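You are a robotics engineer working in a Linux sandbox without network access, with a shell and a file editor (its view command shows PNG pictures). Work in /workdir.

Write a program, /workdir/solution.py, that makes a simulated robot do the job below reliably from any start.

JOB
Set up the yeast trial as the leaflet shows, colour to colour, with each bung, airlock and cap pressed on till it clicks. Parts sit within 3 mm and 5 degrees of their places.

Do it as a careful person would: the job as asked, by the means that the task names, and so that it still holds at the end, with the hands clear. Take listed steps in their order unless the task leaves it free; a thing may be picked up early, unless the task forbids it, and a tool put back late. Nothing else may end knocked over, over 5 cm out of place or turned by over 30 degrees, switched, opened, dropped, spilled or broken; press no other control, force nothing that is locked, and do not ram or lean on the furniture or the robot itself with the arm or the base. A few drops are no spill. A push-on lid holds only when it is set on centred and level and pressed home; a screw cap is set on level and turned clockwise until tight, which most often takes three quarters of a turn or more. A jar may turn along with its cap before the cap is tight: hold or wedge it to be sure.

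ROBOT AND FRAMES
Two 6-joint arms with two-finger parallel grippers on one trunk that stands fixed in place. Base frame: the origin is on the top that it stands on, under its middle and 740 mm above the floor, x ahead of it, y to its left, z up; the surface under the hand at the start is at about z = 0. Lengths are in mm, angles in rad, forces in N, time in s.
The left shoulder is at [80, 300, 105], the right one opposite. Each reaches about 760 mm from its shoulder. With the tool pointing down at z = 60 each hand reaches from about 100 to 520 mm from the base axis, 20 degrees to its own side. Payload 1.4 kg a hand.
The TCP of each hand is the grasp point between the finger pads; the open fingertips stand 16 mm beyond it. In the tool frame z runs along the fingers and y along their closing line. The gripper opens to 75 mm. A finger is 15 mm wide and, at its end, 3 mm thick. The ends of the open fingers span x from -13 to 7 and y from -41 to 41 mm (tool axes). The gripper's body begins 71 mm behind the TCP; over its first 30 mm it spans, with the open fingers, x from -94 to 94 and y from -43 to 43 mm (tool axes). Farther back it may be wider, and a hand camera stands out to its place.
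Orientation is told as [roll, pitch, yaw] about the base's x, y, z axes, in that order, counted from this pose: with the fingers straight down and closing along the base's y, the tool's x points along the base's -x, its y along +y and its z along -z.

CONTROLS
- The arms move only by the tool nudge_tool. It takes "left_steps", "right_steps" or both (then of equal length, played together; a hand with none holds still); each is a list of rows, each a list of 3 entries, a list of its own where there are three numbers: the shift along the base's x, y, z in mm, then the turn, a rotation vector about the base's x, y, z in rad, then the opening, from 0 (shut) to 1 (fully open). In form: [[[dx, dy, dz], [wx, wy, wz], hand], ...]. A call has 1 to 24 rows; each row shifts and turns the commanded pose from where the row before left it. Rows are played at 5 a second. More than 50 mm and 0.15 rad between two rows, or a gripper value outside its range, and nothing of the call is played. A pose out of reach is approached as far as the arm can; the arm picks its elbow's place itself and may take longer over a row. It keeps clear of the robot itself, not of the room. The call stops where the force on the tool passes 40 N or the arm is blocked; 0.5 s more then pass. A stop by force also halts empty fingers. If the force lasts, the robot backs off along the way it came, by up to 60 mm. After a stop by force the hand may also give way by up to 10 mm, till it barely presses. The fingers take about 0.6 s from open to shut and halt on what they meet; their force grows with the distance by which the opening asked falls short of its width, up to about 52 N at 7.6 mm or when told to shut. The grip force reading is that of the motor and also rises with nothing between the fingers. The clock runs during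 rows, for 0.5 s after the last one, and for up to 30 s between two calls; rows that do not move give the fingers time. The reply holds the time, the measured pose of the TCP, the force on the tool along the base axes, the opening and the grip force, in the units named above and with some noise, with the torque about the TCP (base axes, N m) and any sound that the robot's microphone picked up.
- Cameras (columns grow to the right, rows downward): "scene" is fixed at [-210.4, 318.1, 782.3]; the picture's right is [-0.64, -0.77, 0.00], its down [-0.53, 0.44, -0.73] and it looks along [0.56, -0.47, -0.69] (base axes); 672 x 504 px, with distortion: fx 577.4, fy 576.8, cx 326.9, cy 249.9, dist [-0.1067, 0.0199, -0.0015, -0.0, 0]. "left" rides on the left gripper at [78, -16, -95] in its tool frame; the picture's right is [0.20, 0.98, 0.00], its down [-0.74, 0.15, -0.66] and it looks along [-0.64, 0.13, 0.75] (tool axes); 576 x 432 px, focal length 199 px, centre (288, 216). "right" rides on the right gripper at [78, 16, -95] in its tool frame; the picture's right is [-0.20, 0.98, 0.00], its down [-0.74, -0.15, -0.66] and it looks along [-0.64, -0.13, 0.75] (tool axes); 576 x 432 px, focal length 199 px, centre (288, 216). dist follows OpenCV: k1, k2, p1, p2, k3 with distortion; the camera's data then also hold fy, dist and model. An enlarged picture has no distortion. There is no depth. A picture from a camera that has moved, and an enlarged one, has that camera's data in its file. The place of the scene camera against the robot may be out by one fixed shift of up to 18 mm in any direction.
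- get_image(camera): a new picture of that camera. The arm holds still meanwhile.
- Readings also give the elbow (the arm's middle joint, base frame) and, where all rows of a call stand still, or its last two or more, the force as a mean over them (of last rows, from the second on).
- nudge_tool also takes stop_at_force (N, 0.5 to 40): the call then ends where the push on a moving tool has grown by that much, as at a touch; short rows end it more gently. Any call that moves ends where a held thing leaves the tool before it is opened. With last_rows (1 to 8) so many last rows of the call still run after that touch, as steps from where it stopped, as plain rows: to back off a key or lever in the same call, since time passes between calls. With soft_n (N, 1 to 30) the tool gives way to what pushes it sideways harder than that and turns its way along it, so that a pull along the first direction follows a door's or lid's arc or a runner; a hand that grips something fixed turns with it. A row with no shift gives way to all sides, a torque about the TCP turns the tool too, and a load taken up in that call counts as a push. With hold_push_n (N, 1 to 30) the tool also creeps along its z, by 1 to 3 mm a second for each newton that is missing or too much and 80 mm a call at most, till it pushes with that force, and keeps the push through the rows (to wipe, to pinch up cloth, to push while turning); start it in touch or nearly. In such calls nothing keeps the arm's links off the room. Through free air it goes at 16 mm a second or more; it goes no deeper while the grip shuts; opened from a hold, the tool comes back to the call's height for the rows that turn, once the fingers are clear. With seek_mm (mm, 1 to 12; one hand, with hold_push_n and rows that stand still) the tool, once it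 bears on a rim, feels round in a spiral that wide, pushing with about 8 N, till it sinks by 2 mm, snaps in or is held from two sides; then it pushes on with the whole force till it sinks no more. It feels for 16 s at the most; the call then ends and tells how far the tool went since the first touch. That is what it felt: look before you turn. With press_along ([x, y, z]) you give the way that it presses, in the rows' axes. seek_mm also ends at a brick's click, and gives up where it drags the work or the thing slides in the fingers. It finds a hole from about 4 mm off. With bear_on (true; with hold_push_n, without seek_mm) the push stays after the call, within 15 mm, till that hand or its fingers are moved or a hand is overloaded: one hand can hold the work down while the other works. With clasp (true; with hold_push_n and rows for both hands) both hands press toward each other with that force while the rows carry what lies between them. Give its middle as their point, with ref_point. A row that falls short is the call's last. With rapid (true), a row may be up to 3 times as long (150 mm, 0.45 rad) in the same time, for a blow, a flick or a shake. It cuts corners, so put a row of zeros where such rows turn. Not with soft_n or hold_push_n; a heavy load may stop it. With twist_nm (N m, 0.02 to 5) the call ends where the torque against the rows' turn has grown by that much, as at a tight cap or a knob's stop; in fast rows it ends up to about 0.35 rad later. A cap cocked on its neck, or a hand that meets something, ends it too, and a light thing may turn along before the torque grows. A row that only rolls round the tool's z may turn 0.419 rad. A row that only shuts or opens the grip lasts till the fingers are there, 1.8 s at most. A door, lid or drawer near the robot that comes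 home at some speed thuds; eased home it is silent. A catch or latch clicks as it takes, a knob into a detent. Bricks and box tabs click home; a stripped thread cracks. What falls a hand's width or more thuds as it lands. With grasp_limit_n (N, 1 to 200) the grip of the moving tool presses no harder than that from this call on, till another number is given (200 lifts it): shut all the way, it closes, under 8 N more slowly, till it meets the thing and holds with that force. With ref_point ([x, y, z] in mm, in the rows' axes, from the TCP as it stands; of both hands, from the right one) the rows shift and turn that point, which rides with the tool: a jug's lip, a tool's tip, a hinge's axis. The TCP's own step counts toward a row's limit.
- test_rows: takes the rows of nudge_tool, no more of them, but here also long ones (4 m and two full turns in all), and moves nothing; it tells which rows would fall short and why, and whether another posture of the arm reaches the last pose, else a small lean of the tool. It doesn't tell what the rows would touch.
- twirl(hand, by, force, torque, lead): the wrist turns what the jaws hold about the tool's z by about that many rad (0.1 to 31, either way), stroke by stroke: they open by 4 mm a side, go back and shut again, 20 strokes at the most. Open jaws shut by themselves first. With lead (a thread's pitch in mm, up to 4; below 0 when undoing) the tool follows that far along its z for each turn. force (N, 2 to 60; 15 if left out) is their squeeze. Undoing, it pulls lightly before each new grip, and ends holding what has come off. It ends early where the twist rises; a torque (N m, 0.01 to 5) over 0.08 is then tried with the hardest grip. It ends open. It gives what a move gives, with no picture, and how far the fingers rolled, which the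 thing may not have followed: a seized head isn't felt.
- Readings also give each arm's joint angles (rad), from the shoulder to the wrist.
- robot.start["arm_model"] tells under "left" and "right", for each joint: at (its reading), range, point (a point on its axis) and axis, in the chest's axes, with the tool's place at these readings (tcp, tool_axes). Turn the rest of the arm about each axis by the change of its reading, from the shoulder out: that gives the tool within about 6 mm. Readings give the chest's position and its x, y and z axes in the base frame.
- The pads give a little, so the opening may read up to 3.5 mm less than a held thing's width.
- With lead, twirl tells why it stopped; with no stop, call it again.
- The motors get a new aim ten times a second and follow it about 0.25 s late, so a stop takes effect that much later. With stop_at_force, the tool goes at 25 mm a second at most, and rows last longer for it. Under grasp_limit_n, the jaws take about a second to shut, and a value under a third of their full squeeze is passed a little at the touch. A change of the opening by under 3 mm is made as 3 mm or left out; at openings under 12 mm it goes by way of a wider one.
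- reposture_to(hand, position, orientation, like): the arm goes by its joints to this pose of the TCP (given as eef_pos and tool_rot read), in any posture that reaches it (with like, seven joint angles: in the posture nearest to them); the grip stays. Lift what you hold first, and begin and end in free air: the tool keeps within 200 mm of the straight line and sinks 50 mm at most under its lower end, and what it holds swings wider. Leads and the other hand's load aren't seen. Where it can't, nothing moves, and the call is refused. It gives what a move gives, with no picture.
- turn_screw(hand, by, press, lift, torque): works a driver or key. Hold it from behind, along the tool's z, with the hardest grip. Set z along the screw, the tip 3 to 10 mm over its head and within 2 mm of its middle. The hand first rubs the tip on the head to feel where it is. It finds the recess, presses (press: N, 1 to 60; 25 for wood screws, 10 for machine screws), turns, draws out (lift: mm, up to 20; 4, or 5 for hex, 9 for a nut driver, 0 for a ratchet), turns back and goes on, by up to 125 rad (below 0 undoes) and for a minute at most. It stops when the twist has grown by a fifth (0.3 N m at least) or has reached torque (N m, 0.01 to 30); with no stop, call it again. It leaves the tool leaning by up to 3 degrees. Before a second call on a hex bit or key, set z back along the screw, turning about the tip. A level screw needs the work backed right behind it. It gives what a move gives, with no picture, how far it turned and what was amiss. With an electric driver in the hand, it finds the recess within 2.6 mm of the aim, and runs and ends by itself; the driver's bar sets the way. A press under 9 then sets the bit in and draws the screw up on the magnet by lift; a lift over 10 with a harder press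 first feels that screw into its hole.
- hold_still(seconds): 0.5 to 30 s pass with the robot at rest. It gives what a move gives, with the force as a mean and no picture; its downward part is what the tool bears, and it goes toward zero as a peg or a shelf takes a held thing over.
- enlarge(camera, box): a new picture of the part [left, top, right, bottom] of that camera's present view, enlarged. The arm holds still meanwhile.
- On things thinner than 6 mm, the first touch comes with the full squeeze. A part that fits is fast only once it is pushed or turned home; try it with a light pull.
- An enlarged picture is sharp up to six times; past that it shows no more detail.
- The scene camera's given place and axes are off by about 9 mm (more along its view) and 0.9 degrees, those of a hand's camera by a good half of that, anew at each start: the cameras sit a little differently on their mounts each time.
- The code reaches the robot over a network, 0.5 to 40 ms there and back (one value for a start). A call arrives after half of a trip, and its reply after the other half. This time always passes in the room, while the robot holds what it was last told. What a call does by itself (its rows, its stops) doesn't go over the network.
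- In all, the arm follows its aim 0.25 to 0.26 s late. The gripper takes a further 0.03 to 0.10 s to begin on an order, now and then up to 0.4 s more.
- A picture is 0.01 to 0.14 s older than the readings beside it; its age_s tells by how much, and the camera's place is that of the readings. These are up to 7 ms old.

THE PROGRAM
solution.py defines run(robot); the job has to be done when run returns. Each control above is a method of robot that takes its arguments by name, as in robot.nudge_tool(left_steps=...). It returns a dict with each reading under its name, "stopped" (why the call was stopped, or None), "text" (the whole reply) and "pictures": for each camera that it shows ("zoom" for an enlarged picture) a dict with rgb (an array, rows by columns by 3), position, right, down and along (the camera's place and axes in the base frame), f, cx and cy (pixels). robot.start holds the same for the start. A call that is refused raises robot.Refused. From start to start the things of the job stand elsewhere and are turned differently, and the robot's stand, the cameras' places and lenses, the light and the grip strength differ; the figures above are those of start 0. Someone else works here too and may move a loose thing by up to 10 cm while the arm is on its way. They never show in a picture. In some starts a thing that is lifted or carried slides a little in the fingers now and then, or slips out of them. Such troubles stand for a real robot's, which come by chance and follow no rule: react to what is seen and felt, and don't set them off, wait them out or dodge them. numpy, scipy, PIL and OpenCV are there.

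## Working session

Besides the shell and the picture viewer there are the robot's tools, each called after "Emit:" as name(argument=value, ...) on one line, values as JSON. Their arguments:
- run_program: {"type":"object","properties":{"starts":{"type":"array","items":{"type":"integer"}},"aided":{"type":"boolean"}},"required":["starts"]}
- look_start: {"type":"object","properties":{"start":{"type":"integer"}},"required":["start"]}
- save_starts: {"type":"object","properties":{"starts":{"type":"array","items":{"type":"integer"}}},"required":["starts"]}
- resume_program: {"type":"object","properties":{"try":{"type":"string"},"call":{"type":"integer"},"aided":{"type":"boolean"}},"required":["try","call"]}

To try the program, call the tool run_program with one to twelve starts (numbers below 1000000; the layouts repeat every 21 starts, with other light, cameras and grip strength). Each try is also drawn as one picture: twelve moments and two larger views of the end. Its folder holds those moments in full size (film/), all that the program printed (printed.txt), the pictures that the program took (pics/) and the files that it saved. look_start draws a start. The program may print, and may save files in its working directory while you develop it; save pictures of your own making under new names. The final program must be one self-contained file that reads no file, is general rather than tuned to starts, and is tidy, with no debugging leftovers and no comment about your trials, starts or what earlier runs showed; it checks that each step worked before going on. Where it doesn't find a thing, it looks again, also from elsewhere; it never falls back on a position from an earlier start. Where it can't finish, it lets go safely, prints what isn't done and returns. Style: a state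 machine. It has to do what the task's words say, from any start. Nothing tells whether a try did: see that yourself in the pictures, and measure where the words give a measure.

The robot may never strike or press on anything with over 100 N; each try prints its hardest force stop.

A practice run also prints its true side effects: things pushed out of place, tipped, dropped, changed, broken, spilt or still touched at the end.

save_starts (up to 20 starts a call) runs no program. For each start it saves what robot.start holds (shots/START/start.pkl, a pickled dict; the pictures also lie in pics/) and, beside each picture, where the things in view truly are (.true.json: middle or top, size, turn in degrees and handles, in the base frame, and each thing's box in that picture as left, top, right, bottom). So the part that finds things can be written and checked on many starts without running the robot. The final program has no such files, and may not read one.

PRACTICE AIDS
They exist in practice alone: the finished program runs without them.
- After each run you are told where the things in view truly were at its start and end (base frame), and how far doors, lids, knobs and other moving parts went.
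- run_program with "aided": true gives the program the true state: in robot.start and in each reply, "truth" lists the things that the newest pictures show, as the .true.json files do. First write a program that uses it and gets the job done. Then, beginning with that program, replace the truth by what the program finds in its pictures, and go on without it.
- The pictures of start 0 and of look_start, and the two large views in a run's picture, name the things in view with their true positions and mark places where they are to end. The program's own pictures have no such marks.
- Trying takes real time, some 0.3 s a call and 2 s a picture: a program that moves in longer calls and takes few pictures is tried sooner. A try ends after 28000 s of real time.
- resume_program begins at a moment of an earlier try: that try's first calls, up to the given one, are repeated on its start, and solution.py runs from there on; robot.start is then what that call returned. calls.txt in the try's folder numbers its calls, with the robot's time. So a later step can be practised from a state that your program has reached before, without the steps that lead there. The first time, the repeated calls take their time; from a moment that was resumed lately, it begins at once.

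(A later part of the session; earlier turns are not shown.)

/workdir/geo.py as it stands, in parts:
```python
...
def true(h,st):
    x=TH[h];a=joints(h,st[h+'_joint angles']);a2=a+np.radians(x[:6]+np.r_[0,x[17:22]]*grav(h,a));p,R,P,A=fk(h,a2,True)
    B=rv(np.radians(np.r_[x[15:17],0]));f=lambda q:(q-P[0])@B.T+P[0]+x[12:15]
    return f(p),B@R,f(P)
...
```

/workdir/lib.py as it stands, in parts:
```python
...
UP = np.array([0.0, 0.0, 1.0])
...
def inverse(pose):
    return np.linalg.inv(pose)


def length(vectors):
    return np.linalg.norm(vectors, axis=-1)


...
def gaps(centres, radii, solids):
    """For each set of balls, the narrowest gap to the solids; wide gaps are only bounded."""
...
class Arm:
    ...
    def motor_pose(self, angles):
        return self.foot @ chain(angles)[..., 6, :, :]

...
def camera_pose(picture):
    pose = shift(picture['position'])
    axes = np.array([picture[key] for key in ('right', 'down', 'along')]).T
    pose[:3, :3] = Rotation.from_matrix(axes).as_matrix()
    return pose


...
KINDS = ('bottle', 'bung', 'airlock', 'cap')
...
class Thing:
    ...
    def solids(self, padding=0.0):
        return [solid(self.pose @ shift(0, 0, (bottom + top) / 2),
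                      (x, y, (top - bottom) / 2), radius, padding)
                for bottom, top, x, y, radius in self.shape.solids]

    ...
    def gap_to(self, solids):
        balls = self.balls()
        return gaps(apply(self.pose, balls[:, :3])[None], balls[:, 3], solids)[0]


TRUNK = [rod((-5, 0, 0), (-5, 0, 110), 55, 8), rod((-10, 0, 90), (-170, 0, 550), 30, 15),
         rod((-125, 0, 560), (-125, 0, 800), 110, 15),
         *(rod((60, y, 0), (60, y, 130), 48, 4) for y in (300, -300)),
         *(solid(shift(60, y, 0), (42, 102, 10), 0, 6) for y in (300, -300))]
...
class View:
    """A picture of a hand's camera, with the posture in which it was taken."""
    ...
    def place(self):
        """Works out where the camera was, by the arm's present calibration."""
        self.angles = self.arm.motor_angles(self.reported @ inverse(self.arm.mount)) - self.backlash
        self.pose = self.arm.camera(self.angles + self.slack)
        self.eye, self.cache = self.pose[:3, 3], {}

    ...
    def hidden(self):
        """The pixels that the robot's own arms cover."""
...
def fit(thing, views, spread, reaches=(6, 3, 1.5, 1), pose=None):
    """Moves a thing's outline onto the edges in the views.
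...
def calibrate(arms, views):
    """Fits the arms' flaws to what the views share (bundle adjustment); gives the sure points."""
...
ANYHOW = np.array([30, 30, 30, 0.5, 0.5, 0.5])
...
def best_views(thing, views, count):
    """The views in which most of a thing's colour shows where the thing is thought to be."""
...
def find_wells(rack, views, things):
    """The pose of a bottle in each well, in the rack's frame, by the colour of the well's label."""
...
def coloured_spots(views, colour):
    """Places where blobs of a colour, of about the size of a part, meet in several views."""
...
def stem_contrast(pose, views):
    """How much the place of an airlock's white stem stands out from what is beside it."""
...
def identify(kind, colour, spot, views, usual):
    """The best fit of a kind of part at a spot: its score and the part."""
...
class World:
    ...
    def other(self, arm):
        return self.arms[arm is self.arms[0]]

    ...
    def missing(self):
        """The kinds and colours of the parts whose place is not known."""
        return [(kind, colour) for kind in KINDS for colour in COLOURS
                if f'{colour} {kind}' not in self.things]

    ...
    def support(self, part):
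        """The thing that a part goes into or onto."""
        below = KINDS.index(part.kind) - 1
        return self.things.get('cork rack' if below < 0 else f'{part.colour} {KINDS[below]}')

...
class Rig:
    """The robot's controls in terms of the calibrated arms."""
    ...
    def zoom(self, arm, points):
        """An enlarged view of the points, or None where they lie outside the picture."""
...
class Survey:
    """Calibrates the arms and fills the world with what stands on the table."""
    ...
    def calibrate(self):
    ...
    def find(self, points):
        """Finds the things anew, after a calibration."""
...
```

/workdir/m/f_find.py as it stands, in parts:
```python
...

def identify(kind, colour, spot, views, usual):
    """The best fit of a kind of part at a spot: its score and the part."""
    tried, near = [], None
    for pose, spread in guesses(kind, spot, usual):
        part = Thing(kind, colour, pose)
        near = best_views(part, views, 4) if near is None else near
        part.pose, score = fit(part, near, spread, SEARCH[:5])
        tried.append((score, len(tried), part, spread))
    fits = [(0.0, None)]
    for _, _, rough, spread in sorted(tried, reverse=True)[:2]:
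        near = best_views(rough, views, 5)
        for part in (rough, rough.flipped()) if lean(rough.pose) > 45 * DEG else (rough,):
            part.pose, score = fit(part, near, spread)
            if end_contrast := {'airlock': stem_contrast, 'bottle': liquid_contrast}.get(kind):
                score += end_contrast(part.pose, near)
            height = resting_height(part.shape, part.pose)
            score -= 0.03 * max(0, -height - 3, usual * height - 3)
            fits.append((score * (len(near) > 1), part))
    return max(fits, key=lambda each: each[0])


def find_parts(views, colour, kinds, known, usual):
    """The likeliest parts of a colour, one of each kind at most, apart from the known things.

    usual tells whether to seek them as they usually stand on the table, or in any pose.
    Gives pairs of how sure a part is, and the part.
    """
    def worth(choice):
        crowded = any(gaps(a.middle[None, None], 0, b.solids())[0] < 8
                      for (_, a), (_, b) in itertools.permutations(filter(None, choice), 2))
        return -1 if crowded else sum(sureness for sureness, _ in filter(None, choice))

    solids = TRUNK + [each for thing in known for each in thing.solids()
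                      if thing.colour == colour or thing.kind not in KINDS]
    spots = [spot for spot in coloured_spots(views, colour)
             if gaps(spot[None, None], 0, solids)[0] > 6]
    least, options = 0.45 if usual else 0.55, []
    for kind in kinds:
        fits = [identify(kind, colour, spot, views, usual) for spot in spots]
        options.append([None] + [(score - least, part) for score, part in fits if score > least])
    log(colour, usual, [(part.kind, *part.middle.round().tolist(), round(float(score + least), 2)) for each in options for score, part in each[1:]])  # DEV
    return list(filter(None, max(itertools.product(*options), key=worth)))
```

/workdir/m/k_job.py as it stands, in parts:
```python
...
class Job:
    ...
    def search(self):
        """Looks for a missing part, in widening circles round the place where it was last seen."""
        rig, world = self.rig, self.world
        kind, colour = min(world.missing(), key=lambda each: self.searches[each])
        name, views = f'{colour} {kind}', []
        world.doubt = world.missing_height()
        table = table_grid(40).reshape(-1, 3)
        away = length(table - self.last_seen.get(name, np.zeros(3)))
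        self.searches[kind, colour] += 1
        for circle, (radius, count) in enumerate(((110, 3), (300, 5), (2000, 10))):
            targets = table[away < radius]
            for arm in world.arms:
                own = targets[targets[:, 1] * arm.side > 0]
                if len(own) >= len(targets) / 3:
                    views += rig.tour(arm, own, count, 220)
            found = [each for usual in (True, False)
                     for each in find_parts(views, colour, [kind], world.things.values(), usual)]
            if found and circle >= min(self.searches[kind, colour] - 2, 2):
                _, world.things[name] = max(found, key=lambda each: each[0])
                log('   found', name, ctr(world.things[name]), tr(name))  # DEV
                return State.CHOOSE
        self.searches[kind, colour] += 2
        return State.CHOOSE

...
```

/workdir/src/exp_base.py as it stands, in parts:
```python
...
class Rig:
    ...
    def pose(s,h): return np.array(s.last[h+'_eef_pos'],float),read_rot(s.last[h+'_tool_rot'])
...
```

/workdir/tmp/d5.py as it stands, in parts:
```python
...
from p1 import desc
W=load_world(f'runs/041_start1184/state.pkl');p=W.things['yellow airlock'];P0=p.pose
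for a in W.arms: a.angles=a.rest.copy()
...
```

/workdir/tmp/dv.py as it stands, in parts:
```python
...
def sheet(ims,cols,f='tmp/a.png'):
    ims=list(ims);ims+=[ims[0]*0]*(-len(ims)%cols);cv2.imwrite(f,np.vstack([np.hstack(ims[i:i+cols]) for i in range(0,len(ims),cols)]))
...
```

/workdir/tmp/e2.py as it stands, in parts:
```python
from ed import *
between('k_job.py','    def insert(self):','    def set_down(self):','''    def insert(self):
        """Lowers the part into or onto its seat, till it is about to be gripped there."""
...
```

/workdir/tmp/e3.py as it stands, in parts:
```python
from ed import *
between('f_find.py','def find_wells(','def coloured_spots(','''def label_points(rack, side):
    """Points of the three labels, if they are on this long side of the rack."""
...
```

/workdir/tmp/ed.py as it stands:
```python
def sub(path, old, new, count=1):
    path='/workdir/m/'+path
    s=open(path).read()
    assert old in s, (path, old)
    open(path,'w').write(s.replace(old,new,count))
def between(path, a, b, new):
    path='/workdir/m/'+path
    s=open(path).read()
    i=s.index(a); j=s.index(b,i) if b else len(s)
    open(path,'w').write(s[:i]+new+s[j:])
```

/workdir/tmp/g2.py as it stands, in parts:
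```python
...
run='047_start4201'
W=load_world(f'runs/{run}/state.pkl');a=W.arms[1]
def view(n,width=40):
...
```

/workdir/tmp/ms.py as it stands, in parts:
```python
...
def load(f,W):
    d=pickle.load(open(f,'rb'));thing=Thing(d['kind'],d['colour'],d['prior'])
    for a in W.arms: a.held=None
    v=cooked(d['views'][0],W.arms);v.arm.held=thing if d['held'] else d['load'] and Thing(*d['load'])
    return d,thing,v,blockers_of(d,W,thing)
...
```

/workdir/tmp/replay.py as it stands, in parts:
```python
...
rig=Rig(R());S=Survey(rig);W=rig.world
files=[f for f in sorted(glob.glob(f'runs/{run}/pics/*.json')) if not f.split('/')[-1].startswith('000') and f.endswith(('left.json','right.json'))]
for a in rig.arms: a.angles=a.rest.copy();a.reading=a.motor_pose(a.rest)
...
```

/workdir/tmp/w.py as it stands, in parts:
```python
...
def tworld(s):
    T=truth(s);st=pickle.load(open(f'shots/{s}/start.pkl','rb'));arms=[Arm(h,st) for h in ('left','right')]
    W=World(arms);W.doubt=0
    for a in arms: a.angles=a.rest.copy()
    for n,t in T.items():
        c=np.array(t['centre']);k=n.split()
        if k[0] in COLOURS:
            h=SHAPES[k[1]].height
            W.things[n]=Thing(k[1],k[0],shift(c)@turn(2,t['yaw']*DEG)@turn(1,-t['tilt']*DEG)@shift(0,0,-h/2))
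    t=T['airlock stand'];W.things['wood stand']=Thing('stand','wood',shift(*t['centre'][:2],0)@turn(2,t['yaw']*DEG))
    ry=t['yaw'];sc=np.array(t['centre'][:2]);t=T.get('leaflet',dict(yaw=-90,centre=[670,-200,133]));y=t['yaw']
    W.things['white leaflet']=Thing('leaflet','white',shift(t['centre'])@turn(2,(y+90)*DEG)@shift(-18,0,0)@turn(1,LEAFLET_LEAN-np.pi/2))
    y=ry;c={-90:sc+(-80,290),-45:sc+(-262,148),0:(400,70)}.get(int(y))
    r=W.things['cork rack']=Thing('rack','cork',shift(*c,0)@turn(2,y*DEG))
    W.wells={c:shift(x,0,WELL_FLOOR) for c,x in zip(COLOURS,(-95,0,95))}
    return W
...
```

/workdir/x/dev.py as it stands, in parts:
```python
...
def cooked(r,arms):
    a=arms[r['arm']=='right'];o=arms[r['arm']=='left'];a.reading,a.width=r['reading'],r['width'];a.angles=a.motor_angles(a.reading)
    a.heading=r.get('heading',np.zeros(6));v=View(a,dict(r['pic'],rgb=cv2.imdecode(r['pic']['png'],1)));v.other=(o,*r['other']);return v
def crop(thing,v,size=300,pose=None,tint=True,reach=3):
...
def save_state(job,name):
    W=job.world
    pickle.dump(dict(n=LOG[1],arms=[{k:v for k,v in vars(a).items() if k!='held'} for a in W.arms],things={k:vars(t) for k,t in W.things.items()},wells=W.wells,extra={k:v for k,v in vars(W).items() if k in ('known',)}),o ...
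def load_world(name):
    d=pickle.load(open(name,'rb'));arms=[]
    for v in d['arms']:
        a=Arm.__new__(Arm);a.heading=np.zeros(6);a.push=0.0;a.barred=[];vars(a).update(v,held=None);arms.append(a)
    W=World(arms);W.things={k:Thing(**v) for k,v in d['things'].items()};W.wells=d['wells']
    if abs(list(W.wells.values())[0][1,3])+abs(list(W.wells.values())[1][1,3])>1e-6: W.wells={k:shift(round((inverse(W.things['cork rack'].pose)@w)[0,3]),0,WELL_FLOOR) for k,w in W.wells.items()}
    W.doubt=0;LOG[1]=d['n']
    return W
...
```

```bash
cd /workdir && cat > tmp/rp2.py <<'EOF'
# rebuild the survey of a final-build run from its pictures, and keep the views
from w import *
from PIL import Image
run,s=sys.argv[1:3];cuts=list(map(int,sys.argv[3:]))
st=pickle.load(open(f'shots/{s}/start.pkl','rb'))
class R: start=st
import lib
lib.log=lambda *a:print(*[str(x)[:400] for x in a])
rig=Rig(R());S=Survey(rig);W=rig.world
num=lambda f:int(f.split('/')[-1].split('_')[0])
files=sorted((f for f in glob.glob(f'runs/{run}/pics/*.json') if num(f) and f.endswith(('left.json','right.json'))),key=num)
print([(num(f),f[-6]) for f in files[:70]])
for a in rig.arms: a.angles=a.rest.copy();a.reading=a.motor_pose(a.rest)
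def add(fs):
    for f in fs:
        P=json.load(open(f));P['rgb']=np.array(Image.open(f[:-4]+'png').convert('RGB'));a=rig.arms['right' in f.split('/')[-1]]
        a.reading=camera_pose(P)@inverse(a.mount);S.views.append(View(a,P,W.other(a)));S.views[-1].n=num(f)
last=0
for c in cuts:
    add([f for f in files if last<num(f)<=c]);last=c;S.find(S.calibrate())
    print(c,len(S.views),W.missing(),[(n,ctr(t)) for n,t in W.things.items() if n=='yellow airlock'])
W.wells=find_wells(W.things['cork rack'],S.views,W.things.values());W.doubt=0
class J: world=W;rig=rig
save_state(J,f'runs/{run}/state.pkl')
EOF
ls runs/052_start6318/pics | grep -E "(left|right).png" | sort -n | head -70 | sed 's/_\(.\).*/\1/' | tr '\n' ' '; cat m/d_view.py
```

```text
000l 000r 011l 014l 020l 023l 027l 031l 037l 041l 045l 051l 055l 058l 064r 070r 076r 080r 084r 087r 093r 096r 100r 106r 109r 115r 119r 122r 126r 129r 135r 139r 145r 151l 154l 157l 163l 168l 171l 177l 181l 184l 190l 193l 196l 202l 205l 208l 211l 216l 224r 227r 230r 234r 239r 242r 248r 251r 254r 257r 305r 308r 313r 317r 320r 323r 326r 329r 335l 340l 
# ---------------------------------------------------------------- pictures

# hue from, hue to (degrees) and least saturation, once the table is made grey
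TINTS = {'red': (-15, 10.5, 0.36), 'yellow': (40, 62, 0.38), 'blue': (205, 240, 0.3),
         'cork': (10.5, 31, 0.25), 'wood': (27, 44, 0.22)}
WIDE = dict(f=199.1, cx=288.0, cy=216.0, rgb=np.zeros((432, 576, 3), np.uint8))


def sample(image, pixels):
    """Values of an image at places whose pixel centres lie at half numbers."""
    grid = (pixels - 0.5).astype(np.float32)
    return cv2.remap(image, grid[..., 0], grid[..., 1], cv2.INTER_LINEAR,
                     borderMode=cv2.BORDER_REPLICATE).astype(float)


class View:
    """A picture of a hand's camera, with the posture in which it was taken."""

    def __init__(self, arm, picture, other=None):
        self.arm, self.rgb = arm, picture['rgb']
        self.focal, self.centre = picture['f'], np.array([picture['cx'], picture['cy']])
        self.size = np.array(self.rgb.shape[1::-1])
        self.reading, self.opening = arm.reading, arm.width
        self.reported = camera_pose(picture) if 'along' in picture else arm.reading @ arm.mount
        self.other = (other, other.angles, other.width) if other else None
        self.slack, self.backlash = np.zeros(6), BACKLASH * arm.heading
        self.features, self.matches = None, {}
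        self.place()

    def place(self):
        """Works out where the camera was, by the arm's present calibration."""
        self.angles = self.arm.motor_angles(self.reported @ inverse(self.arm.mount)) - self.backlash
        self.pose = self.arm.camera(self.angles + self.slack)
        self.eye, self.cache = self.pose[:3, 3], {}

    def project(self, points):
        local = (points - self.eye) @ self.pose[:3, :3]
        depth = np.maximum(local[..., 2], 1.0)
        return local[..., :2] / depth[..., None] * self.focal + self.centre, depth

    def rays(self, pixels):
        flat = (pixels - self.centre) / self.focal
        return unit(np.c_[flat, np.ones(len(flat))] @ self.pose[:3, :3].T)

    def hidden(self):
        """The pixels that the robot's own arms cover."""
        if 'hidden' not in self.cache:
            mask = np.zeros(self.rgb.shape[:2], np.uint8)
            for arm, angles, opening in filter(None, [(self.arm, self.angles, self.opening),
                                                      self.other]):
                centres, radii = arm.balls(angles, opening)
                pixels, depth = self.project(centres)
                stretch = length(centres - self.eye) / depth
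                for k in np.nonzero((depth > radii + 8) & (stretch < 2.5))[0]:
                    size = (radii[k] + 2) * self.focal / depth[k] * np.sqrt(stretch[k])
                    cv2.circle(mask, pixels[k].astype(int).tolist(), int(size), 1, -1)
            self.cache['hidden'] = cv2.morphologyEx(mask, cv2.MORPH_CLOSE, np.ones((9, 9)))
        return self.cache['hidden']

    def shows(self, points, border=3, past_hand=True):
        pixels, depth = self.project(points)
        seen = (depth > 20) & (pixels > border).all(-1) & (pixels < self.size - border).all(-1)
        if past_hand:
            x, y = np.clip(pixels, 0, self.size - 1).astype(int).T
            seen &= self.hidden()[y, x].T == 0
        return seen

    def tinted(self, tint):
        """The pixels of one of the TINTS."""
        if tint not in self.cache:
            balanced = cv2.GaussianBlur(self.rgb, (0, 0), 0.7) / self.arm.white
            hue, saturation, value = cv2.split(
                cv2.cvtColor(balanced.astype(np.float32), cv2.COLOR_RGB2HSV))
            hue[hue > 300] -= 360
            strong = value * saturation > 12
            for name, (low, high, least) in TINTS.items():
                self.cache[name] = np.packbits((hue >= low) & (hue < high) & (saturation > least)
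                                               & strong, axis=1)
        return np.unpackbits(self.cache[tint], axis=1)


def table_white(views):
    """The colour that a camera gives to the table, the largest bright thing in its pictures."""
    pixels = np.vstack([view.rgb[::4, ::4].reshape(-1, 3) for view in views]).astype(float)
    pixels = pixels[pixels.max(1) < 245]
    bright = pixels[pixels.min(1) > np.percentile(pixels.min(1), 80)]
    return np.median(bright / bright.mean(1, keepdims=True), 0)


def outline(thing, pose, view):
    """Points round the coloured part of a thing as a view sees it, and the way out at each."""
    polygons = []
    for piece in thing.shape.coloured:
        points = apply(pose, piece)
        if thing.kind == 'bottle':
            facing = ((apply(inverse(pose), view.eye) - piece[:48]) * piece[:48])[:, :2].sum(1) > 0
            arc = np.roll(np.arange(48), -np.argmin(facing))
            order = np.r_[arc[facing[arc]], 48 + arc[facing[arc]][::-1]]
        else:
            order = cv2.convexHull(view.project(points)[0].astype(np.float32), returnPoints=False)
        polygons.append(points[order.ravel()])
    flats = [view.project(polygon)[0] for polygon in polygons]
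    points, normals = np.zeros((0, 3)), np.zeros((0, 2))
    for polygon, flat in zip(polygons, flats):
        if len(flat) < 3:
            continue
        sides = np.roll(flat, -1, 0) - flat
        run = np.r_[0, np.cumsum(length(sides))]
        along = np.linspace(0, run[-1], int(np.clip(run[-1] / 2, 12, 160)), endpoint=False)
        side = np.searchsorted(run, along, 'right') - 1
        share = ((along - run[side]) / length(sides)[side])[:, None]
        spots = polygon[side] * (1 - share) + np.roll(polygon, -1, 0)[side] * share
        sense = np.sign(cv2.contourArea(flat.astype(np.float32), oriented=True))
        outside = np.ones(len(spots), bool)
        for rival in (each.astype(np.float32) for each in flats if each is not flat):
            outside &= [cv2.pointPolygonTest(rival, pixel, True) < -0.5
                        for pixel in view.project(spots)[0].tolist()]
        points = np.vstack([points, spots[outside]])
        normals = np.vstack([normals, sense * unit(sides[side, ::-1] * (1, -1))[outside]])
    return points, normals


def find_edges(view, tint, pixels, normals, reach):
    """How far along each normal the tint ends, in pixels; NaN where it does not."""
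    step = max(0.5, reach / 12)
    offsets = step * np.arange(-int(reach / step) - 5, int(reach / step) + 6)
    probes = pixels[:, None] + offsets[:, None] * normals[:, None]
    inside, rgb = sample(view.tinted(tint) * np.uint8(255), probes) / 255, sample(view.rgb, probes)
    contrast = np.pad(length(rgb[:, 2:] - rgb[:, :-2]), ((0, 0), (1, 1)))
    ends = ((inside[:, :-10] + inside[:, 2:-8]) * (2 - inside[:, 8:-2] - inside[:, 10:])) / 4
    worth = (ends > 0.45) * ends * contrast[:, 5:-5] * (1 - 0.4 * np.abs(offsets[5:-5]) / reach)
    near = worth.argmax(1)[:, None] + np.arange(2, 9)
    weights = np.take_along_axis(contrast, near, 1) ** 2 + 1e-6
    return np.where(worth.max(1) > 3, (offsets[near] * weights).sum(1) / weights.sum(1), np.nan)


def fit(thing, views, spread, reaches=(6, 3, 1.5, 1), pose=None):
    """Moves a thing's outline onto the edges in the views.

    spread is how far its middle may be off along, and about, the base's axes; reaches are how far
    edges are sought in each round. Gives the pose and the share of the outline that was found.
    """
    start = (thing.pose if pose is None else pose) @ shift(0, 0, thing.shape.middle)
    middle, stiffness = start, np.diag(np.maximum(spread, 1e-5) ** -2.0)
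    for reach in reaches:
        pose = middle @ shift(0, 0, -thing.shape.middle)
        normal, pull = stiffness, -stiffness @ difference(start, middle)
        found = sought = 0.0
        for view in views:
            points, normals = outline(thing, pose, view)
            seen = view.shows(points)
            if seen.sum() < 8:
                continue
            pixels, depth = view.project(points[seen])
            normals, scale = normals[seen], view.focal / depth.mean()
            offsets = find_edges(view, thing.colour, pixels, normals, max(1.5, reach * scale))
            share = seen.mean() / seen.sum()
            found += share * (np.abs(offsets) < max(0.8, 0.7 * scale)).sum()
            sought += share * seen.sum()
            inward = -(normals * (pixels - view.centre)).sum(1) / view.focal
            by_shift = np.c_[normals, inward] @ view.pose[:3, :3].T * (view.focal / depth)[:, None]
            slopes = np.c_[by_shift, np.cross(points[seen] - middle[:3, 3], by_shift)]
            weights = np.nan_to_num(1 / (1 + (offsets / max(0.5, reach * scale / 3)) ** 2) ** 2)
            weights *= 30 * share / max(0.3, 0.1 * scale) ** 2
            normal = normal + slopes.T @ (slopes * weights[:, None])
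            pull = pull + slopes.T @ (np.nan_to_num(offsets) * weights)
        middle = moved(middle, np.linalg.solve(normal, pull))
        middle = respun(middle, start) if thing.kind in KINDS else middle
    return middle @ shift(0, 0, -thing.shape.middle), found / max(sought, 0.5)
```

```bash
cd /workdir && sed -i "s/^print(\[(num(f).*$//" tmp/rp2.py && cat >> tmp/rp2.py <<'EOF'
pickle.dump([raw(v) | dict(n=v.n, slack=v.slack) for v in S.views],open(f'runs/{run}/views.pkl','wb'))
EOF
time ./py tmp/rp2.py 052_start6318 6318 115 177 257 2>&1 | grep -v "^red\|^blue\|^labels\|^leaflet\|^rack\|^stand" | cut -c1-420; python3 -c "
import json
for t in json.load(open('shots/6318/pics/000_scene.true.json'))['things']:
    if t['name']=='yellow airlock': print(t)"
```

```text
BA 24 934 0.16 0.95 [173, 161, 144, 161, 257, 186, 195, 81, 82, 271, 75, 112, 78, 0, 134, 270, 289, 177, 32, 290, 262, 39, 23, 108]
yellow True [('bottle', 484.0, -147.0, 56.0, 0.79), ('bung', 233.0, -189.0, 16.0, 0.91), ('cap', 247.0, -599.0, 2.0, 0.9), ('cap', 234.0, -190.0, 13.0, 0.52)]
yellow False []
level [-0.1  0.1  4.9] [ 0.3  0.   0.2 -0.1  0.7  0.2 -0.2 -0.3 -0.2 -0.  -0.7]
115 24 [('airlock', 'yellow')] []
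BA 38 1715 0.19 0.91 [229, 209, 249, 209, 282, 223, 244, 102, 139, 392, 97, 166, 114, 7, 176, 339, 316, 240, 60, 330, 273, 79, 44, 144, 172, 411, 204, 16, 158, 56, 106, 377, 348, 168, 103, 384, 303, 203]
yellow True [('bottle', 484.0, -148.0, 62.0, 0.87), ('bottle', 484.0, -148.0, 62.0, 0.87), ('bung', 246.0, -599.0, 11.0, 0.61), ('bung', 233.0, -190.0, 23.0, 0.94), ('cap', 246.0, -599.0, 10.0, 0.89)]
yellow False [('airlock', 391.0, -279.0, 50.0, 0.55)]
level [ 0.1 -0.  -1.2] [ 0.1 -0.1  0.2 -0.5  0.2  0.2 -0.  -0.3  0.1 -0.   0.1]
177 38 [] [('yellow airlock', '[ 382.5 -279.9   40.4] lean 46.6')]
BA 58 2388 0.22 0.89 [219, 223, 264, 227, 251, 219, 231, 97, 160, 376, 97, 176, 155, 26, 190, 392, 299, 280, 74, 326, 286, 86, 58, 178, 193, 409, 222, 30, 182, 96, 155, 354, 335, 179, 139, 401, 263, 194, 166, 196, 166, 114, 293, 178, 326, 168, 155, 61, 79, 198, 125, 125, 236, 228, 47, 53, 202, 205]
yellow True [('bottle', 484.0, -148.0, 61.0, 0.95), ('bottle', 484.0, -148.0, 61.0, 0.96), ('bung', 245.0, -597.0, 11.0, 0.53), ('bung', 233.0, -189.0, 22.0, 0.99), ('cap', 246.0, -598.0, 9.0, 0.9)]
yellow False [('airlock', 391.0, -280.0, 50.0, 0.61), ('airlock', 275.0, -663.0, 228.0, 0.55)]
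level [ 0.1  0.  -0.1] [ 0.1 -0.4 -0.3 -0.2  0.4  0.2  0.3 -0.3  0.   0.  -0. ]
257 58 [] [('yellow airlock', '[ 382.7 -280.3   40.4] lean 45.7')]
{'name': 'yellow airlock', 'centre': [375.0, -283.0, 40.0], 'size': [34.0, 34.0, 88.0], 'yaw': 16.0, 'tilt': 47, 'foot_top_z': [-4.0, 85.0], 'box': [319, 190, 351, 224]}
real	0m54.684s
user	0m54.336s
sys	0m2.889s
```

```bash
cd /workdir && cat > tmp/q4.py <<'EOF'
from w import *
from PIL import Image
import lib
lib.log=lambda *a:print(*[str(x)[:300] for x in a])
run='052_start6318';W=load_world(f'runs/{run}/state.pkl')
V=[]
for r in pickle.load(open(f'runs/{run}/views.pkl','rb')):
    v=cooked(r,W.arms);v.slack=r['slack'];v.n=r['n'];v.place();V.append(v)
num=lambda f:int(f.split('/')[-1].split('_')[0])
files=sorted((f for f in glob.glob(f'runs/{run}/pics/*.json') if num(f) and f.endswith(('left.json','right.json'))),key=num)
def views(a0,b0):
    out=[]
    for a in W.arms: a.angles=a.rest.copy()
    for f in files:
        if a0<=num(f)<=b0:
            P=json.load(open(f));P['rgb']=np.array(Image.open(f[:-4]+'png').convert('RGB'));a=W.arms['right' in f.split('/')[-1]]
            a.reading=camera_pose(P)@inverse(a.mount);W.other(a).angles=W.other(a).rest.copy();out.append(View(a,P,W.other(a)));out[-1].n=num(f)
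    return out
air=W.things.pop('yellow airlock')
if __name__=='__main__':
    ims=[]
    for vs in (V,views(300,405)):
        near=best_views(air,vs,5);p,s=fit(air,near,ANYHOW);print(s,stem_contrast(p,near),ctr(air,p),[v.n for v in near])
        ims+=[crop(air,v,260,p) for v in near];ims+=[ims[0]*0]*(-len(ims)%5)
    sheet(ims,5)
    print([num(f) for f in files if 400<num(f)<640])
    for a,b in ((300,405),(406,510),(511,634)):
        vs=views(a,b);print(a,b,len(vs),np.round(coloured_spots(vs,'yellow')).tolist())
        for s in coloured_spots(vs,'yellow'):
            if length(s-air.middle)<50: sc,p=identify('airlock','yellow',s,vs,False);print('   ',s,sc,p and ctr(p),gaps(s[None,None],0,W.things['cork rack'].solids()))
EOF
./py tmp/q4.py
```

```text
0.4919149753263174 0.11993265993265996 [ 382.6 -280.2   40.6] lean 46.6 [230, 145, 257, 181, 122]
0.45564524951151236 0.15841953099903627 [ 382.4 -280.6   41.8] lean 46.9 [399, 320, 326, 390, 405]
[402, 405, 408, 413, 416, 420, 423, 428, 431, 436, 442, 445, 450, 453, 456, 459, 462, 465, 469, 474, 481, 484, 487, 493, 496, 499, 504, 509, 512, 518, 523, 528, 531, 534, 537, 540, 544, 549, 556, 561, 564, 567, 570, 574, 579, 582, 585, 590, 597, 600, 604, 607, 610, 615, 620, 623, 626, 629]
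300 405 28 [[245.0, -597.0, 9.0], [234.0, -193.0, 17.0], [388.0, -279.0, 39.0], [474.0, -153.0, 52.0], [390.0, -266.0, 65.0], [359.0, -1000.0, 56.0]]
    [ 388.  -279.2   39.4] 0.6176614273710943 [ 382.2 -280.5   41.9] lean 47.1 [-0.7]
    [ 390.2 -265.7   64.5] 0.3164330308832336 [ 393.1 -269.6   68.6] lean 149.9 [24.4]
406 510 26 [[246.0, -597.0, 5.0], [388.0, -284.0, 53.0], [237.0, -190.0, 20.0], [481.0, -150.0, 43.0], [364.0, -1032.0, 53.0], [582.0, -250.0, 93.0]]
    [ 387.9 -283.7   53.2] 0.5161929672611922 [ 383.6 -278.6   38.8] lean 45.2 [13.2]
511 634 30 [[244.0, -596.0, 7.0], [387.0, -282.0, 49.0], [477.0, -154.0, 49.0], [592.0, -251.0, 85.0], [232.0, -188.0, 20.0], [321.0, -1051.0, 33.0]]
    [ 387.1 -281.7   49. ] 0.49966897979548225 [ 382.  -278.7   39.7] lean 47.1 [8.9]
```

View /workdir/tmp/a.png

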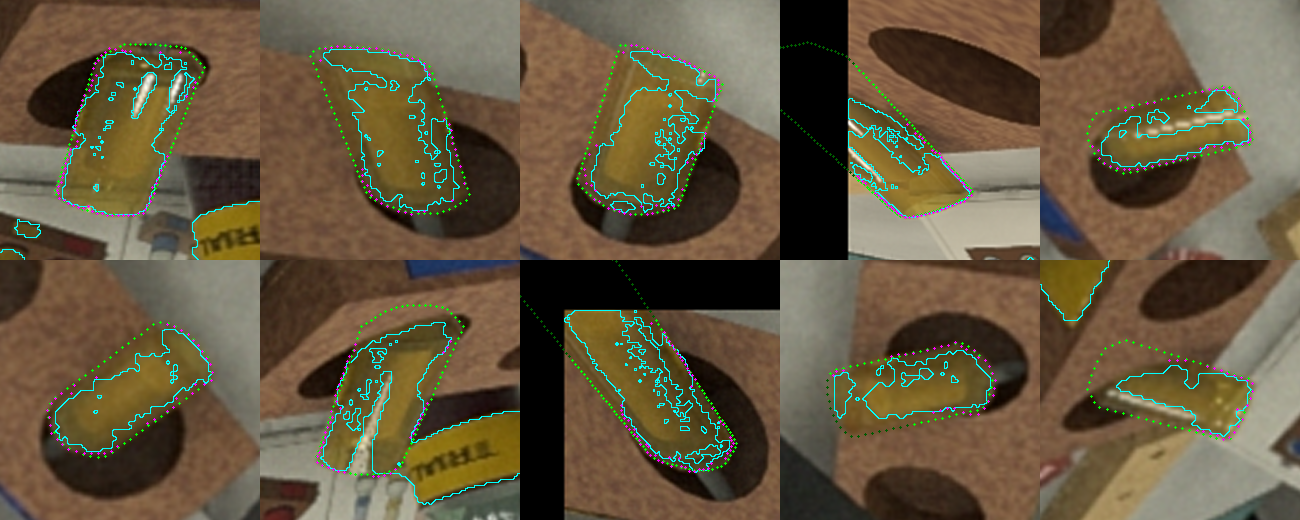

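```bash
cd /workdir && grep -h " False \[(" runs/0[34]*/log.txt | sed 's/^\[[^]]*\] //' | cut -c1-220 | sort | uniq | head -50; cat > tmp/e.py <<'EOF'
from ed import *
sub('f_find.py', '''def identify(kind, colour, spot, views, usual):
    """The best fit of a kind of part at a spot: its score and the part."""
''', '''def identify(kind, colour, spot, views, props, usual):
    """The best fit of a kind of part at a spot, on the table or on props: its score, and the part."""
''')
sub('f_find.py', '''            score -= 0.03 * max(0, -height - 3, usual * height - 3)
''', '''            afloat = height if usual else min(height, part.gap_to(props)) - 5
            score -= 0.03 * max(0, -height - 3, afloat - 3)
''')
sub('f_find.py', '''def find_parts(views, colour, kinds, known, usual):
    """The likeliest parts of a colour, one of each kind at most, apart from the known things.

    usual tells whether to seek them as they usually stand on the table, or in any pose.
    Gives pairs of how sure a part is, and the part.
    """
''', '''def find_parts(views, colour, kinds, known, usual, lenient=False):
    """The likeliest parts of a colour, one of each kind at most, apart from the known things.

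    usual tells whether to seek them as they usually stand on the table, or in any pose;
    lenient, whether a half hidden part will do. Gives pairs of how sure a part is, and the part.
    """
''')
sub('f_find.py', '''    solids = TRUNK + [each for thing in known for each in thing.solids()
                      if thing.colour == colour or thing.kind not in KINDS]
    spots = [spot for spot in coloured_spots(views, colour)
             if gaps(spot[None, None], 0, solids)[0] > 6]
    least, options = 0.45 if usual else 0.55, []
    for kind in kinds:
        fits = [identify(kind, colour, spot, views, usual) for spot in spots]
''', '''    def explained(spot, thing):
        raised = spot + 15 * UP * (thing.kind == 'rack')  # a part may stick out of a well
        return ((thing.colour == colour or thing.kind not in KINDS)
                and gaps(raised[None, None], 0, thing.solids())[0] < 6)

    props = TRUNK + [each for thing in known for each in thing.solids() if thing.kind != 'leaflet']
    spots = [spot for spot in coloured_spots(views, colour)
             if gaps(spot[None, None], 0, TRUNK)[0] > 6
             and not any(explained(spot, thing) for thing in known)]
    least, options = 0.45 if usual else 0.42 if lenient else 0.55, []
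    for kind in kinds:
        fits = [identify(kind, colour, spot, views, props, usual) for spot in spots]
''')
sub('k_job.py', '''            found = [each for usual in (True, False)
                     for each in find_parts(views, colour, [kind], world.things.values(), usual)]
''', '''            known, everywhere = world.things.values(), len(targets) == len(table)
            found = [each for usual in (True, False)
                     for each in find_parts(views, colour, [kind], known, usual, everywhere)]
''')
EOF
PYTHONPATH=tmp python3 tmp/e.py; cat > tmp/q5.py <<'EOF'
from q4 import *
lib.log=lambda *a:print('    ',*[str(x)[:300] for x in a])
for name,vs in (('s1',V[:24]),('s2',V[:38]),('s3',V),('a',views(300,405)),('b',views(406,510)),('c',views(511,634))):
    print(name,[(round(s,2),ctr(p)) for s,p in find_parts(vs,'yellow',['airlock'],W.things.values(),False,True)])
EOF
./py tmp/q5.py
```

```text
blue False [('airlock', 198.0, -533.0, 15.0, 0.69)]
blue False [('airlock', 460.0, -148.0, 15.0, 0.77)]
blue False [('airlock', 526.0, -432.0, 18.0, 0.83)]
blue False [('airlock', 527.0, -361.0, 13.0, 0.66)]
blue False [('airlock', 543.0, -385.0, 15.0, 0.84)]
blue False [('airlock', 744.0, -315.0, 15.0, 0.85)]
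blue False [('bottle', 359.0, -295.0, 66.0, 0.69)]
blue False [('bottle', 366.0, 156.0, 58.0, 0.79)]
blue False [('bottle', 492.0, -62.0, 27.0, 0.65)]
blue False [('bottle', 87.0, 85.0, 59.0, 0.75)]
blue False [('bung', 442.0, 141.0, 22.0, 0.9)]
blue False [('bung', 505.0, -35.0, 24.0, 0.98)]
blue False [('cap', 109.0, -461.0, 5.0, 0.91)]
blue False [('cap', 130.0, -384.0, 10.0, 0.75)]
blue False [('cap', 141.0, -386.0, 6.0, 1.0)]
blue False [('cap', 144.0, -385.0, 6.0, 1.0)]
blue False [('cap', 153.0, -383.0, 6.0, 1.0)]
blue False [('cap', 157.0, -382.0, 7.0, 0.96)]
blue False [('cap', 178.0, -371.0, 6.0, 0.92)]
blue False [('cap', 179.0, -371.0, 9.0, 0.68)]
blue False [('cap', 197.0, -342.0, 10.0, 0.9)]
blue False [('cap', 198.0, -342.0, 10.0, 0.97)]
blue False [('cap', 229.0, -40.0, 8.0, 0.97)]
blue False [('cap', 231.0, -149.0, 8.0, 0.67)]
blue False [('cap', 253.0, -263.0, 7.0, 0.93)]
blue False [('cap', 280.0, -497.0, 10.0, 0.86)]
blue False [('cap', 374.0, -355.0, 230.0, 0.73)]
blue False [('cap', 503.0, -217.0, 8.0, 0.8)]
blue False [('cap', 537.0, -303.0, 7.0, 0.99)]
blue False [('cap', 553.0, -50.0, 6.0, 0.95)]
blue False [('cap', 555.0, -48.0, 8.0, 0.69)]
blue False [('cap', 581.0, -37.0, 10.0, 0.97)]
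blue False [('cap', 581.0, -37.0, 10.0, 1.0), ('cap', 500.0, 17.0, 28.0, 0.78)]
blue False [('cap', 582.0, -35.0, 10.0, 0.72)]
blue False [('cap', 582.0, -36.0, 10.0, 0.89), ('cap', 490.0, 54.0, 158.0, 0.57)]
blue False [('cap', 582.0, -36.0, 7.0, 0.91)]
blue False [('cap', 582.0, -37.0, 10.0, 0.9), ('cap', 499.0, 18.0, 24.0, 0.73)]
blue False [('cap', 583.0, -36.0, 8.0, 0.7)]
blue False [('cap', 583.0, -36.0, 8.0, 0.86)]
blue False [('cap', 583.0, -36.0, 9.0, 0.86)]
blue False [('cap', 586.0, -33.0, 7.0, 0.94)]
red False [('airlock', 210.0, -257.0, 17.0, 0.76)]
red False [('airlock', 294.0, -522.0, 16.0, 0.69)]
red False [('bottle', 304.0, 78.0, 28.0, 0.76)]
red False [('bottle', 304.0, 80.0, 28.0, 0.69)]
red False [('bung', 264.0, 262.0, 7.0, 0.92)]
red False [('bung', 279.0, 257.0, 20.0, 0.89)]
red False [('bung', 288.0, 337.0, 7.0, 0.89)]
red False [('cap', 312.0, 25.0, 22.0, 0.5)]
red False [('cap', 433.0, -358.0, 8.0, 0.89)]
     yellow False [('airlock', 391.0, -274.0, 52.0, 0.43)]
s1 [(np.float64(0.01), '[ 380.6 -267.7   52.7] lean 93.3')]
     yellow False [('airlock', 391.0, -279.0, 49.0, 0.53)]
s2 [(np.float64(0.11), '[ 382.3 -279.4   40.5] lean 47.0')]
     yellow False [('airlock', 391.0, -280.0, 49.0, 0.6)]
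s3 [(np.float64(0.18), '[ 382.7 -280.4   40.4] lean 45.3')]
     yellow False [('airlock', 391.0, -280.0, 50.0, 0.62)]
a [(np.float64(0.2), '[ 382.2 -280.5   41.9] lean 47.1')]
     yellow False [('airlock', 392.0, -278.0, 47.0, 0.52)]
b [(np.float64(0.1), '[ 383.6 -278.6   38.8] lean 45.2')]
     yellow False [('airlock', 391.0, -278.0, 48.0, 0.5)]
c [(np.float64(0.08), '[ 382.  -278.7   39.7] lean 47.1')]
```

```bash
cd /workdir && cat > tmp/e.py <<'EOF'
from ed import *
sub('f_find.py', "known, usual, lenient=False):", "known, usual, lenience=0.0):")
sub('f_find.py', '''in any pose;
    lenient, whether a half hidden part will do. Gives pairs of how sure a part is, and the part.
''', '''in any pose; lenience,
    how much more of them may be hidden. Gives pairs of how sure a part is, and the part.
''')
sub('f_find.py', "least, options = 0.45 if usual else 0.42 if lenient else 0.55, []", "least, options = (0.45 if usual else 0.55) - lenience, []")
sub('f_find.py', '''"""The best fit of a kind of part at a spot, on the table or on props: its score, and the part."""''', '''"""The best fit of a kind of part that rests on the table or on props: its score, and it."""''')
sub('k_job.py', '''            known, everywhere = world.things.values(), len(targets) == len(table)
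            found = [each for usual in (True, False)
                     for each in find_parts(views, colour, [kind], known, usual, everywhere)]
''', '''            sought = (views, colour, [kind], world.things.values())
            found = find_parts(*sought, usual=True) + find_parts(*sought, usual=False)
            if not found and len(targets) == len(table):
                found = find_parts(*sought, usual=False, lenience=0.13)
''')
EOF
PYTHONPATH=tmp python3 tmp/e.py; python3 - <<'EOF'
import glob,cv2,numpy as np
fs=sorted((int(f.split('/')[-1].split('_')[0]),f) for f in glob.glob('/workdir/runs/052_start6318/pics/*zoom.png'))
ims=[]
for n,f in fs:
    if 800<=n<=1500:
        im=cv2.resize(cv2.imread(f),(160,120),interpolation=cv2.INTER_AREA);cv2.putText(im,str(n),(2,12),0,.45,(0,255,255),1);ims.append(im)
while len(ims)%9: ims.append(ims[0]*0)
cv2.imwrite('/workdir/tmp/mo.png',np.vstack([np.hstack(ims[i:i+9]) for i in range(0,len(ims),9)]))
EOF
grep -l "'bottle', 492.0, -62.0, 27.0\|'bottle', 304.0, 78.0, 28.0" runs/0*/log.txt
```

```text
runs/031_start134/log.txt
runs/040_start205/log.txt
```

View /workdir/tmp/mo.png

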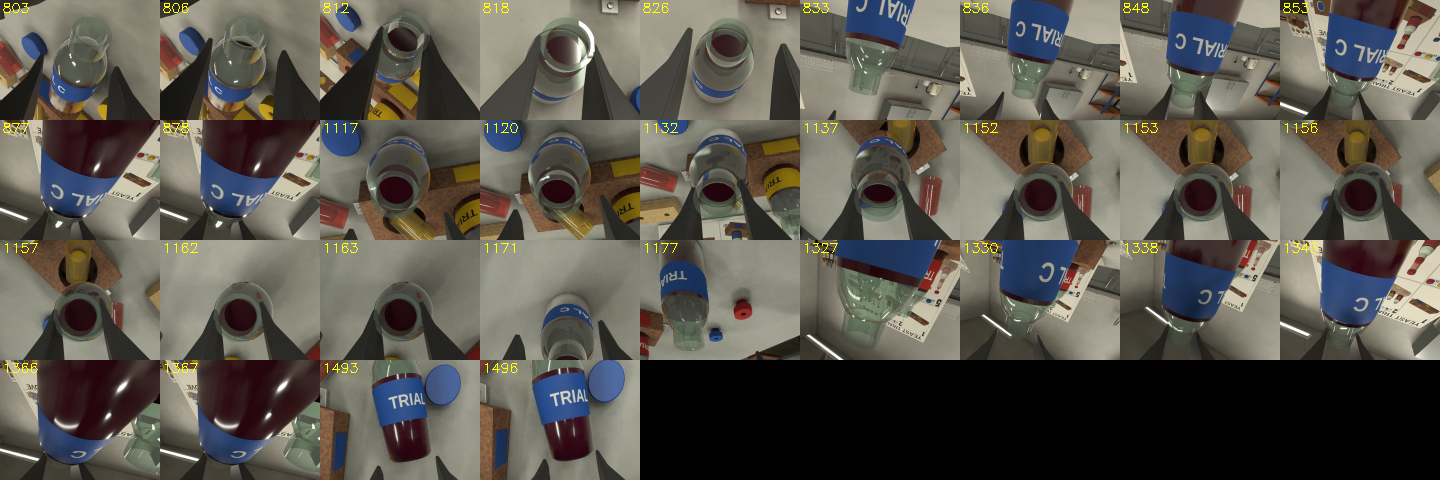

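```bash
cd /workdir && for r in 031_start134 040_start205; do echo == $r; cat runs/$r/printed.txt | cut -c1-120 | head -14; grep -n -A22 "'bottle', 492.0, -62.0, 27.0\|'bottle', 304.0, 78.0, 28.0" runs/$r/log.txt | cut -c1-170 | head -34; done; ls runs/052_start6318/pics | grep -E "png" | sort -n | awk -F_ '$1>1360 && $1<1620' | sed 's/_\(.\).*/\1/' | tr '\n' ' '
```

```text
== 031_start134
LINE_UP: the blue bottle cannot be lined up
LINE_UP: the blue bottle cannot be lined up
LINE_UP: the blue bottle cannot be lined up
LINE_UP: the blue bottle cannot be lined up
LINE_UP: the blue bottle cannot be lined up
LINE_UP: the blue bottle cannot be lined up
LINE_UP: the blue bottle cannot be lined up
CARRY: the left arm was stopped on its way
LINE_UP: the yellow bottle cannot be lined up
LIFT: the yellow bottle did not come away
APPROACH: the blue bottle is not where it was
APPROACH: the yellow cap is not where it was
Not in place: blue bottle, red bung, blue bung, red airlock, blue airlock, red cap, blue cap
home 5 snaps 3 troubles 12 calls 959 t 1792.1
437:[703 1368s] blue False [('bottle', 492.0, -62.0, 27.0, 0.65)]
438-[703 1368s]    found blue bottle [488.6 -64.4  26.9] lean 93.7 T0:[482.0, -63.0, 27.0] tilt 90 yaw -55.0
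439-[703 1368s] CHOOSE blue bottle
440-[703 1368s]    move yellow bottle right seat 1.85 w 35 h 120.45 tilt 70.0 [ 80.2  11.1  25.2  -1.7  53.3 -24.9] [411.6  71.1]
441-[703 1368s] APPROACH yellow bottle
442-[706 1375s]    measure yellow bottle 0.71 0.92 [  4.9 165.3  65.3] lean 0.5 d [-3.8  2.4 -2.1] T0:[-3.0, 165.0, 64.0] tilt 0 yaw -108.0
443-[708 1376s]    measure yellow bottle 0.66 1.0 [  5.2 166.   65.4] lean 0.6 d [0.4 0.9 0.1] T0:[-3.0, 165.0, 64.0] tilt 0 yaw -108.0
444-[708 1376s] GRIP yellow bottle
445-[709 1378s]    settle [-0.8 -1.  -0.5] [ 0.  0. -0.] 0 [-0.8 -1.  -0.5  0.   0.  -0. ]
446-[710 1379s]    grip 34.0 45.9 [ 0.3 -1.   0.8]
447-[710 1379s] LIFT yellow bottle
448-[712 1380s]    measure yellow bottle 0.67 0.98 [ 26.5 145.9 103. ] lean 1.0 d [-0.3 -0.4 -0.1] T0:[18.0, 145.0, 101.0] tilt 2 yaw -109.0
449-[712 1380s] CARRY yellow bottle
450-[712 1380s]    stance 0.96 [ 36.5  14.4  24.  -12.8  33.2 -11.4]
451-[713 1387s] LINE_UP yellow bottle
452-[714 1387s]    measure yellow bottle 0.72 0.98 [411.6  65.2 113.9] lean 1.6 d [ 0.6 -0.3 -0.1] T0:[402.0, 64.0, 114.0] tilt 2 yaw -176.0
453-[717 1391s]    measure cork rack 0.0 False [411.6  71.1  17.9] lean 0.0 d [0. 0. 0.] 
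454-[717 1391s]    line [ 0.   0.2 42. ] 0.53 T0:[402.0, 70.0, 113.0] tilt 1 yaw -174.0 
455-[719 1393s]    measure cork rack 0.0 False [411.6  71.1  17.9] lean 0.0 d [0. 0. 0.] 
456-[719 1393s]    line [-0.8 -0.3 36.2] 0.63 T0:[402.0, 70.0, 107.0] tilt 1 yaw -174.0 
457-[721 1396s]    measure cork rack 0.0 False [411.6  71.1  17.9] lean 0.0 d [0. 0. 0.] 
458-[721 1396s]    line [ 0.1  0.5 36.4] 0.52 T0:[402.0, 71.0, 107.0] tilt 1 yaw -174.0 
459-[723 1398s]    measure cork rack 0.0 False [411.6  71.1  17.9] lean 0.0 d [0. 0. 0.] 
== 040_start205
APPROACH: the yellow airlock is not where it was
CARRY: the left arm was stopped on its way
APPROACH: the red bottle is not where it was
The yeast trial is set up.
home 12 snaps 9 troubles 3 calls 1101 t 1370.1
160:[600 835s] red False [('bottle', 304.0, 78.0, 28.0, 0.76)]
161-[600 835s]    found red bottle [301.7  81.5  27.7] lean 90.7 T0:[310.0, 86.0, 27.0] tilt 90 yaw -151.0
162-[600 835s] CHOOSE red bottle
163-[600 835s]    move red bottle left seat 3.63 0 w 35 h 123.37 tilt -60.0 [-32.6 -12.6  49.2  24.5 -13.1  22.4] [ 358.8 -109.9]
164-[600 835s] APPROACH red bottle
165-[609 848s]    measure red bottle 0.6 0.44 1.0 [301.   82.2  26.8] lean 89.9 d [-1.5  0.2 -1.7] T0:[310.0, 86.0, 27.0] tilt 90 yaw -151.0
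166-[612 850s]    measure red bottle 0.63 0.21 1.0 [301.3  82.2  27. ] lean 90.0 d [ 0.2 -0.   0.3] T0:[310.0, 86.0, 27.0] tilt 90 yaw -151.0
167-[612 850s] GRIP red bottle
168-[616 854s]    settle [-0.5 -1.6 -0. ] [-0.3 -0.1  0. ] 1 [-0.4  0.1  0.6 -0.5  0.3  0.4]
169-[617 855s]    grip 34.6 49.9 [-1.2  0.7  1.1]
170-[617 855s] LIFT red bottle
171-[620 857s]    measure red bottle 0.63 0.0 1.0 [290.3  96.7  70.4] lean 86.5 d [-0.5  0.4 -4.2] T0:[298.0, 101.0, 69.0] tilt 86 yaw -165.0
172-[620 857s] CARRY red bottle
173-[620 857s]    stance 2.5 [-33.9  46.5 -25.9  62.6 -57.9 -97.8]
174-[624 868s] LINE_UP red bottle
175-[625 868s]    measure red bottle 0.59 0.0 1.0 [ 365.7 -104.3  116.5] lean 2.2 d [-0.  -1.8 -0.4] T0:[376.0, -99.0, 116.0] tilt 2 yaw -107.0
176-[629 872s]    line [-2.7 -4.6 43.1] 0.79 T0:[365.0, -109.0, 114.0] tilt 1 yaw -108.0 
177-[631 874s]    line [-1.6  0.5 36.2] 0.3 T0:[367.0, -104.0, 107.0] tilt 0 yaw -107.0 
178-[633 877s]    line [ 0.3 -0.8 39.8] 0.53 T0:[369.0, -105.0, 112.0] tilt 0 yaw -107.0 
179-[634 877s]    measure red bottle 0.59 0.0 1.0 [ 359.  -110.   112.1] lean 0.6 d [0.4 0.2 0.1] T0:[369.0, -105.0, 112.0] tilt 0 yaw -107.0
180-[634 877s] INSERT red bottle
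181-[636 880s]    in 22 [ 1.3 -0.3 -3.7] [-0.5 -0.5  0.1] F [ 3.9 -1.5 -2.7] w 34.6 T0:[369.0, -105.0, 89.0] tilt 0 yaw -107.0 
182-[638 882s]    in 3.0 [ 1.6 -0.3  1.5] [-0.6 -0.7  0.2] F [ 1.7 -1.1 -2.7] w 34.6 T0:[369.0, -105.0, 75.0] tilt 1 yaw -107.0 
1366z 1367z 1380r 1385r 1390r 1393r 1396r 1399r 1402r 1407r 1412l 1415l 1418l 1421l 1426l 1429l 1432l 1437l 1440l 1445l 1453r 1456r 1459r 1464r 1467r 1472r 1475r 1478r 1481r 1486r 1493z 1496z 1509r 1514r 1519r 1522r 1526r 1531r 1534r 1539r 1544l 1547l 1550l 1553l 1556l 1561l 1564l 1569l 1572l 1575l 1580r 1583r 1586r 1589r 1592r 1595r 1600r 1603r 1606r 1610r 1617z 
```

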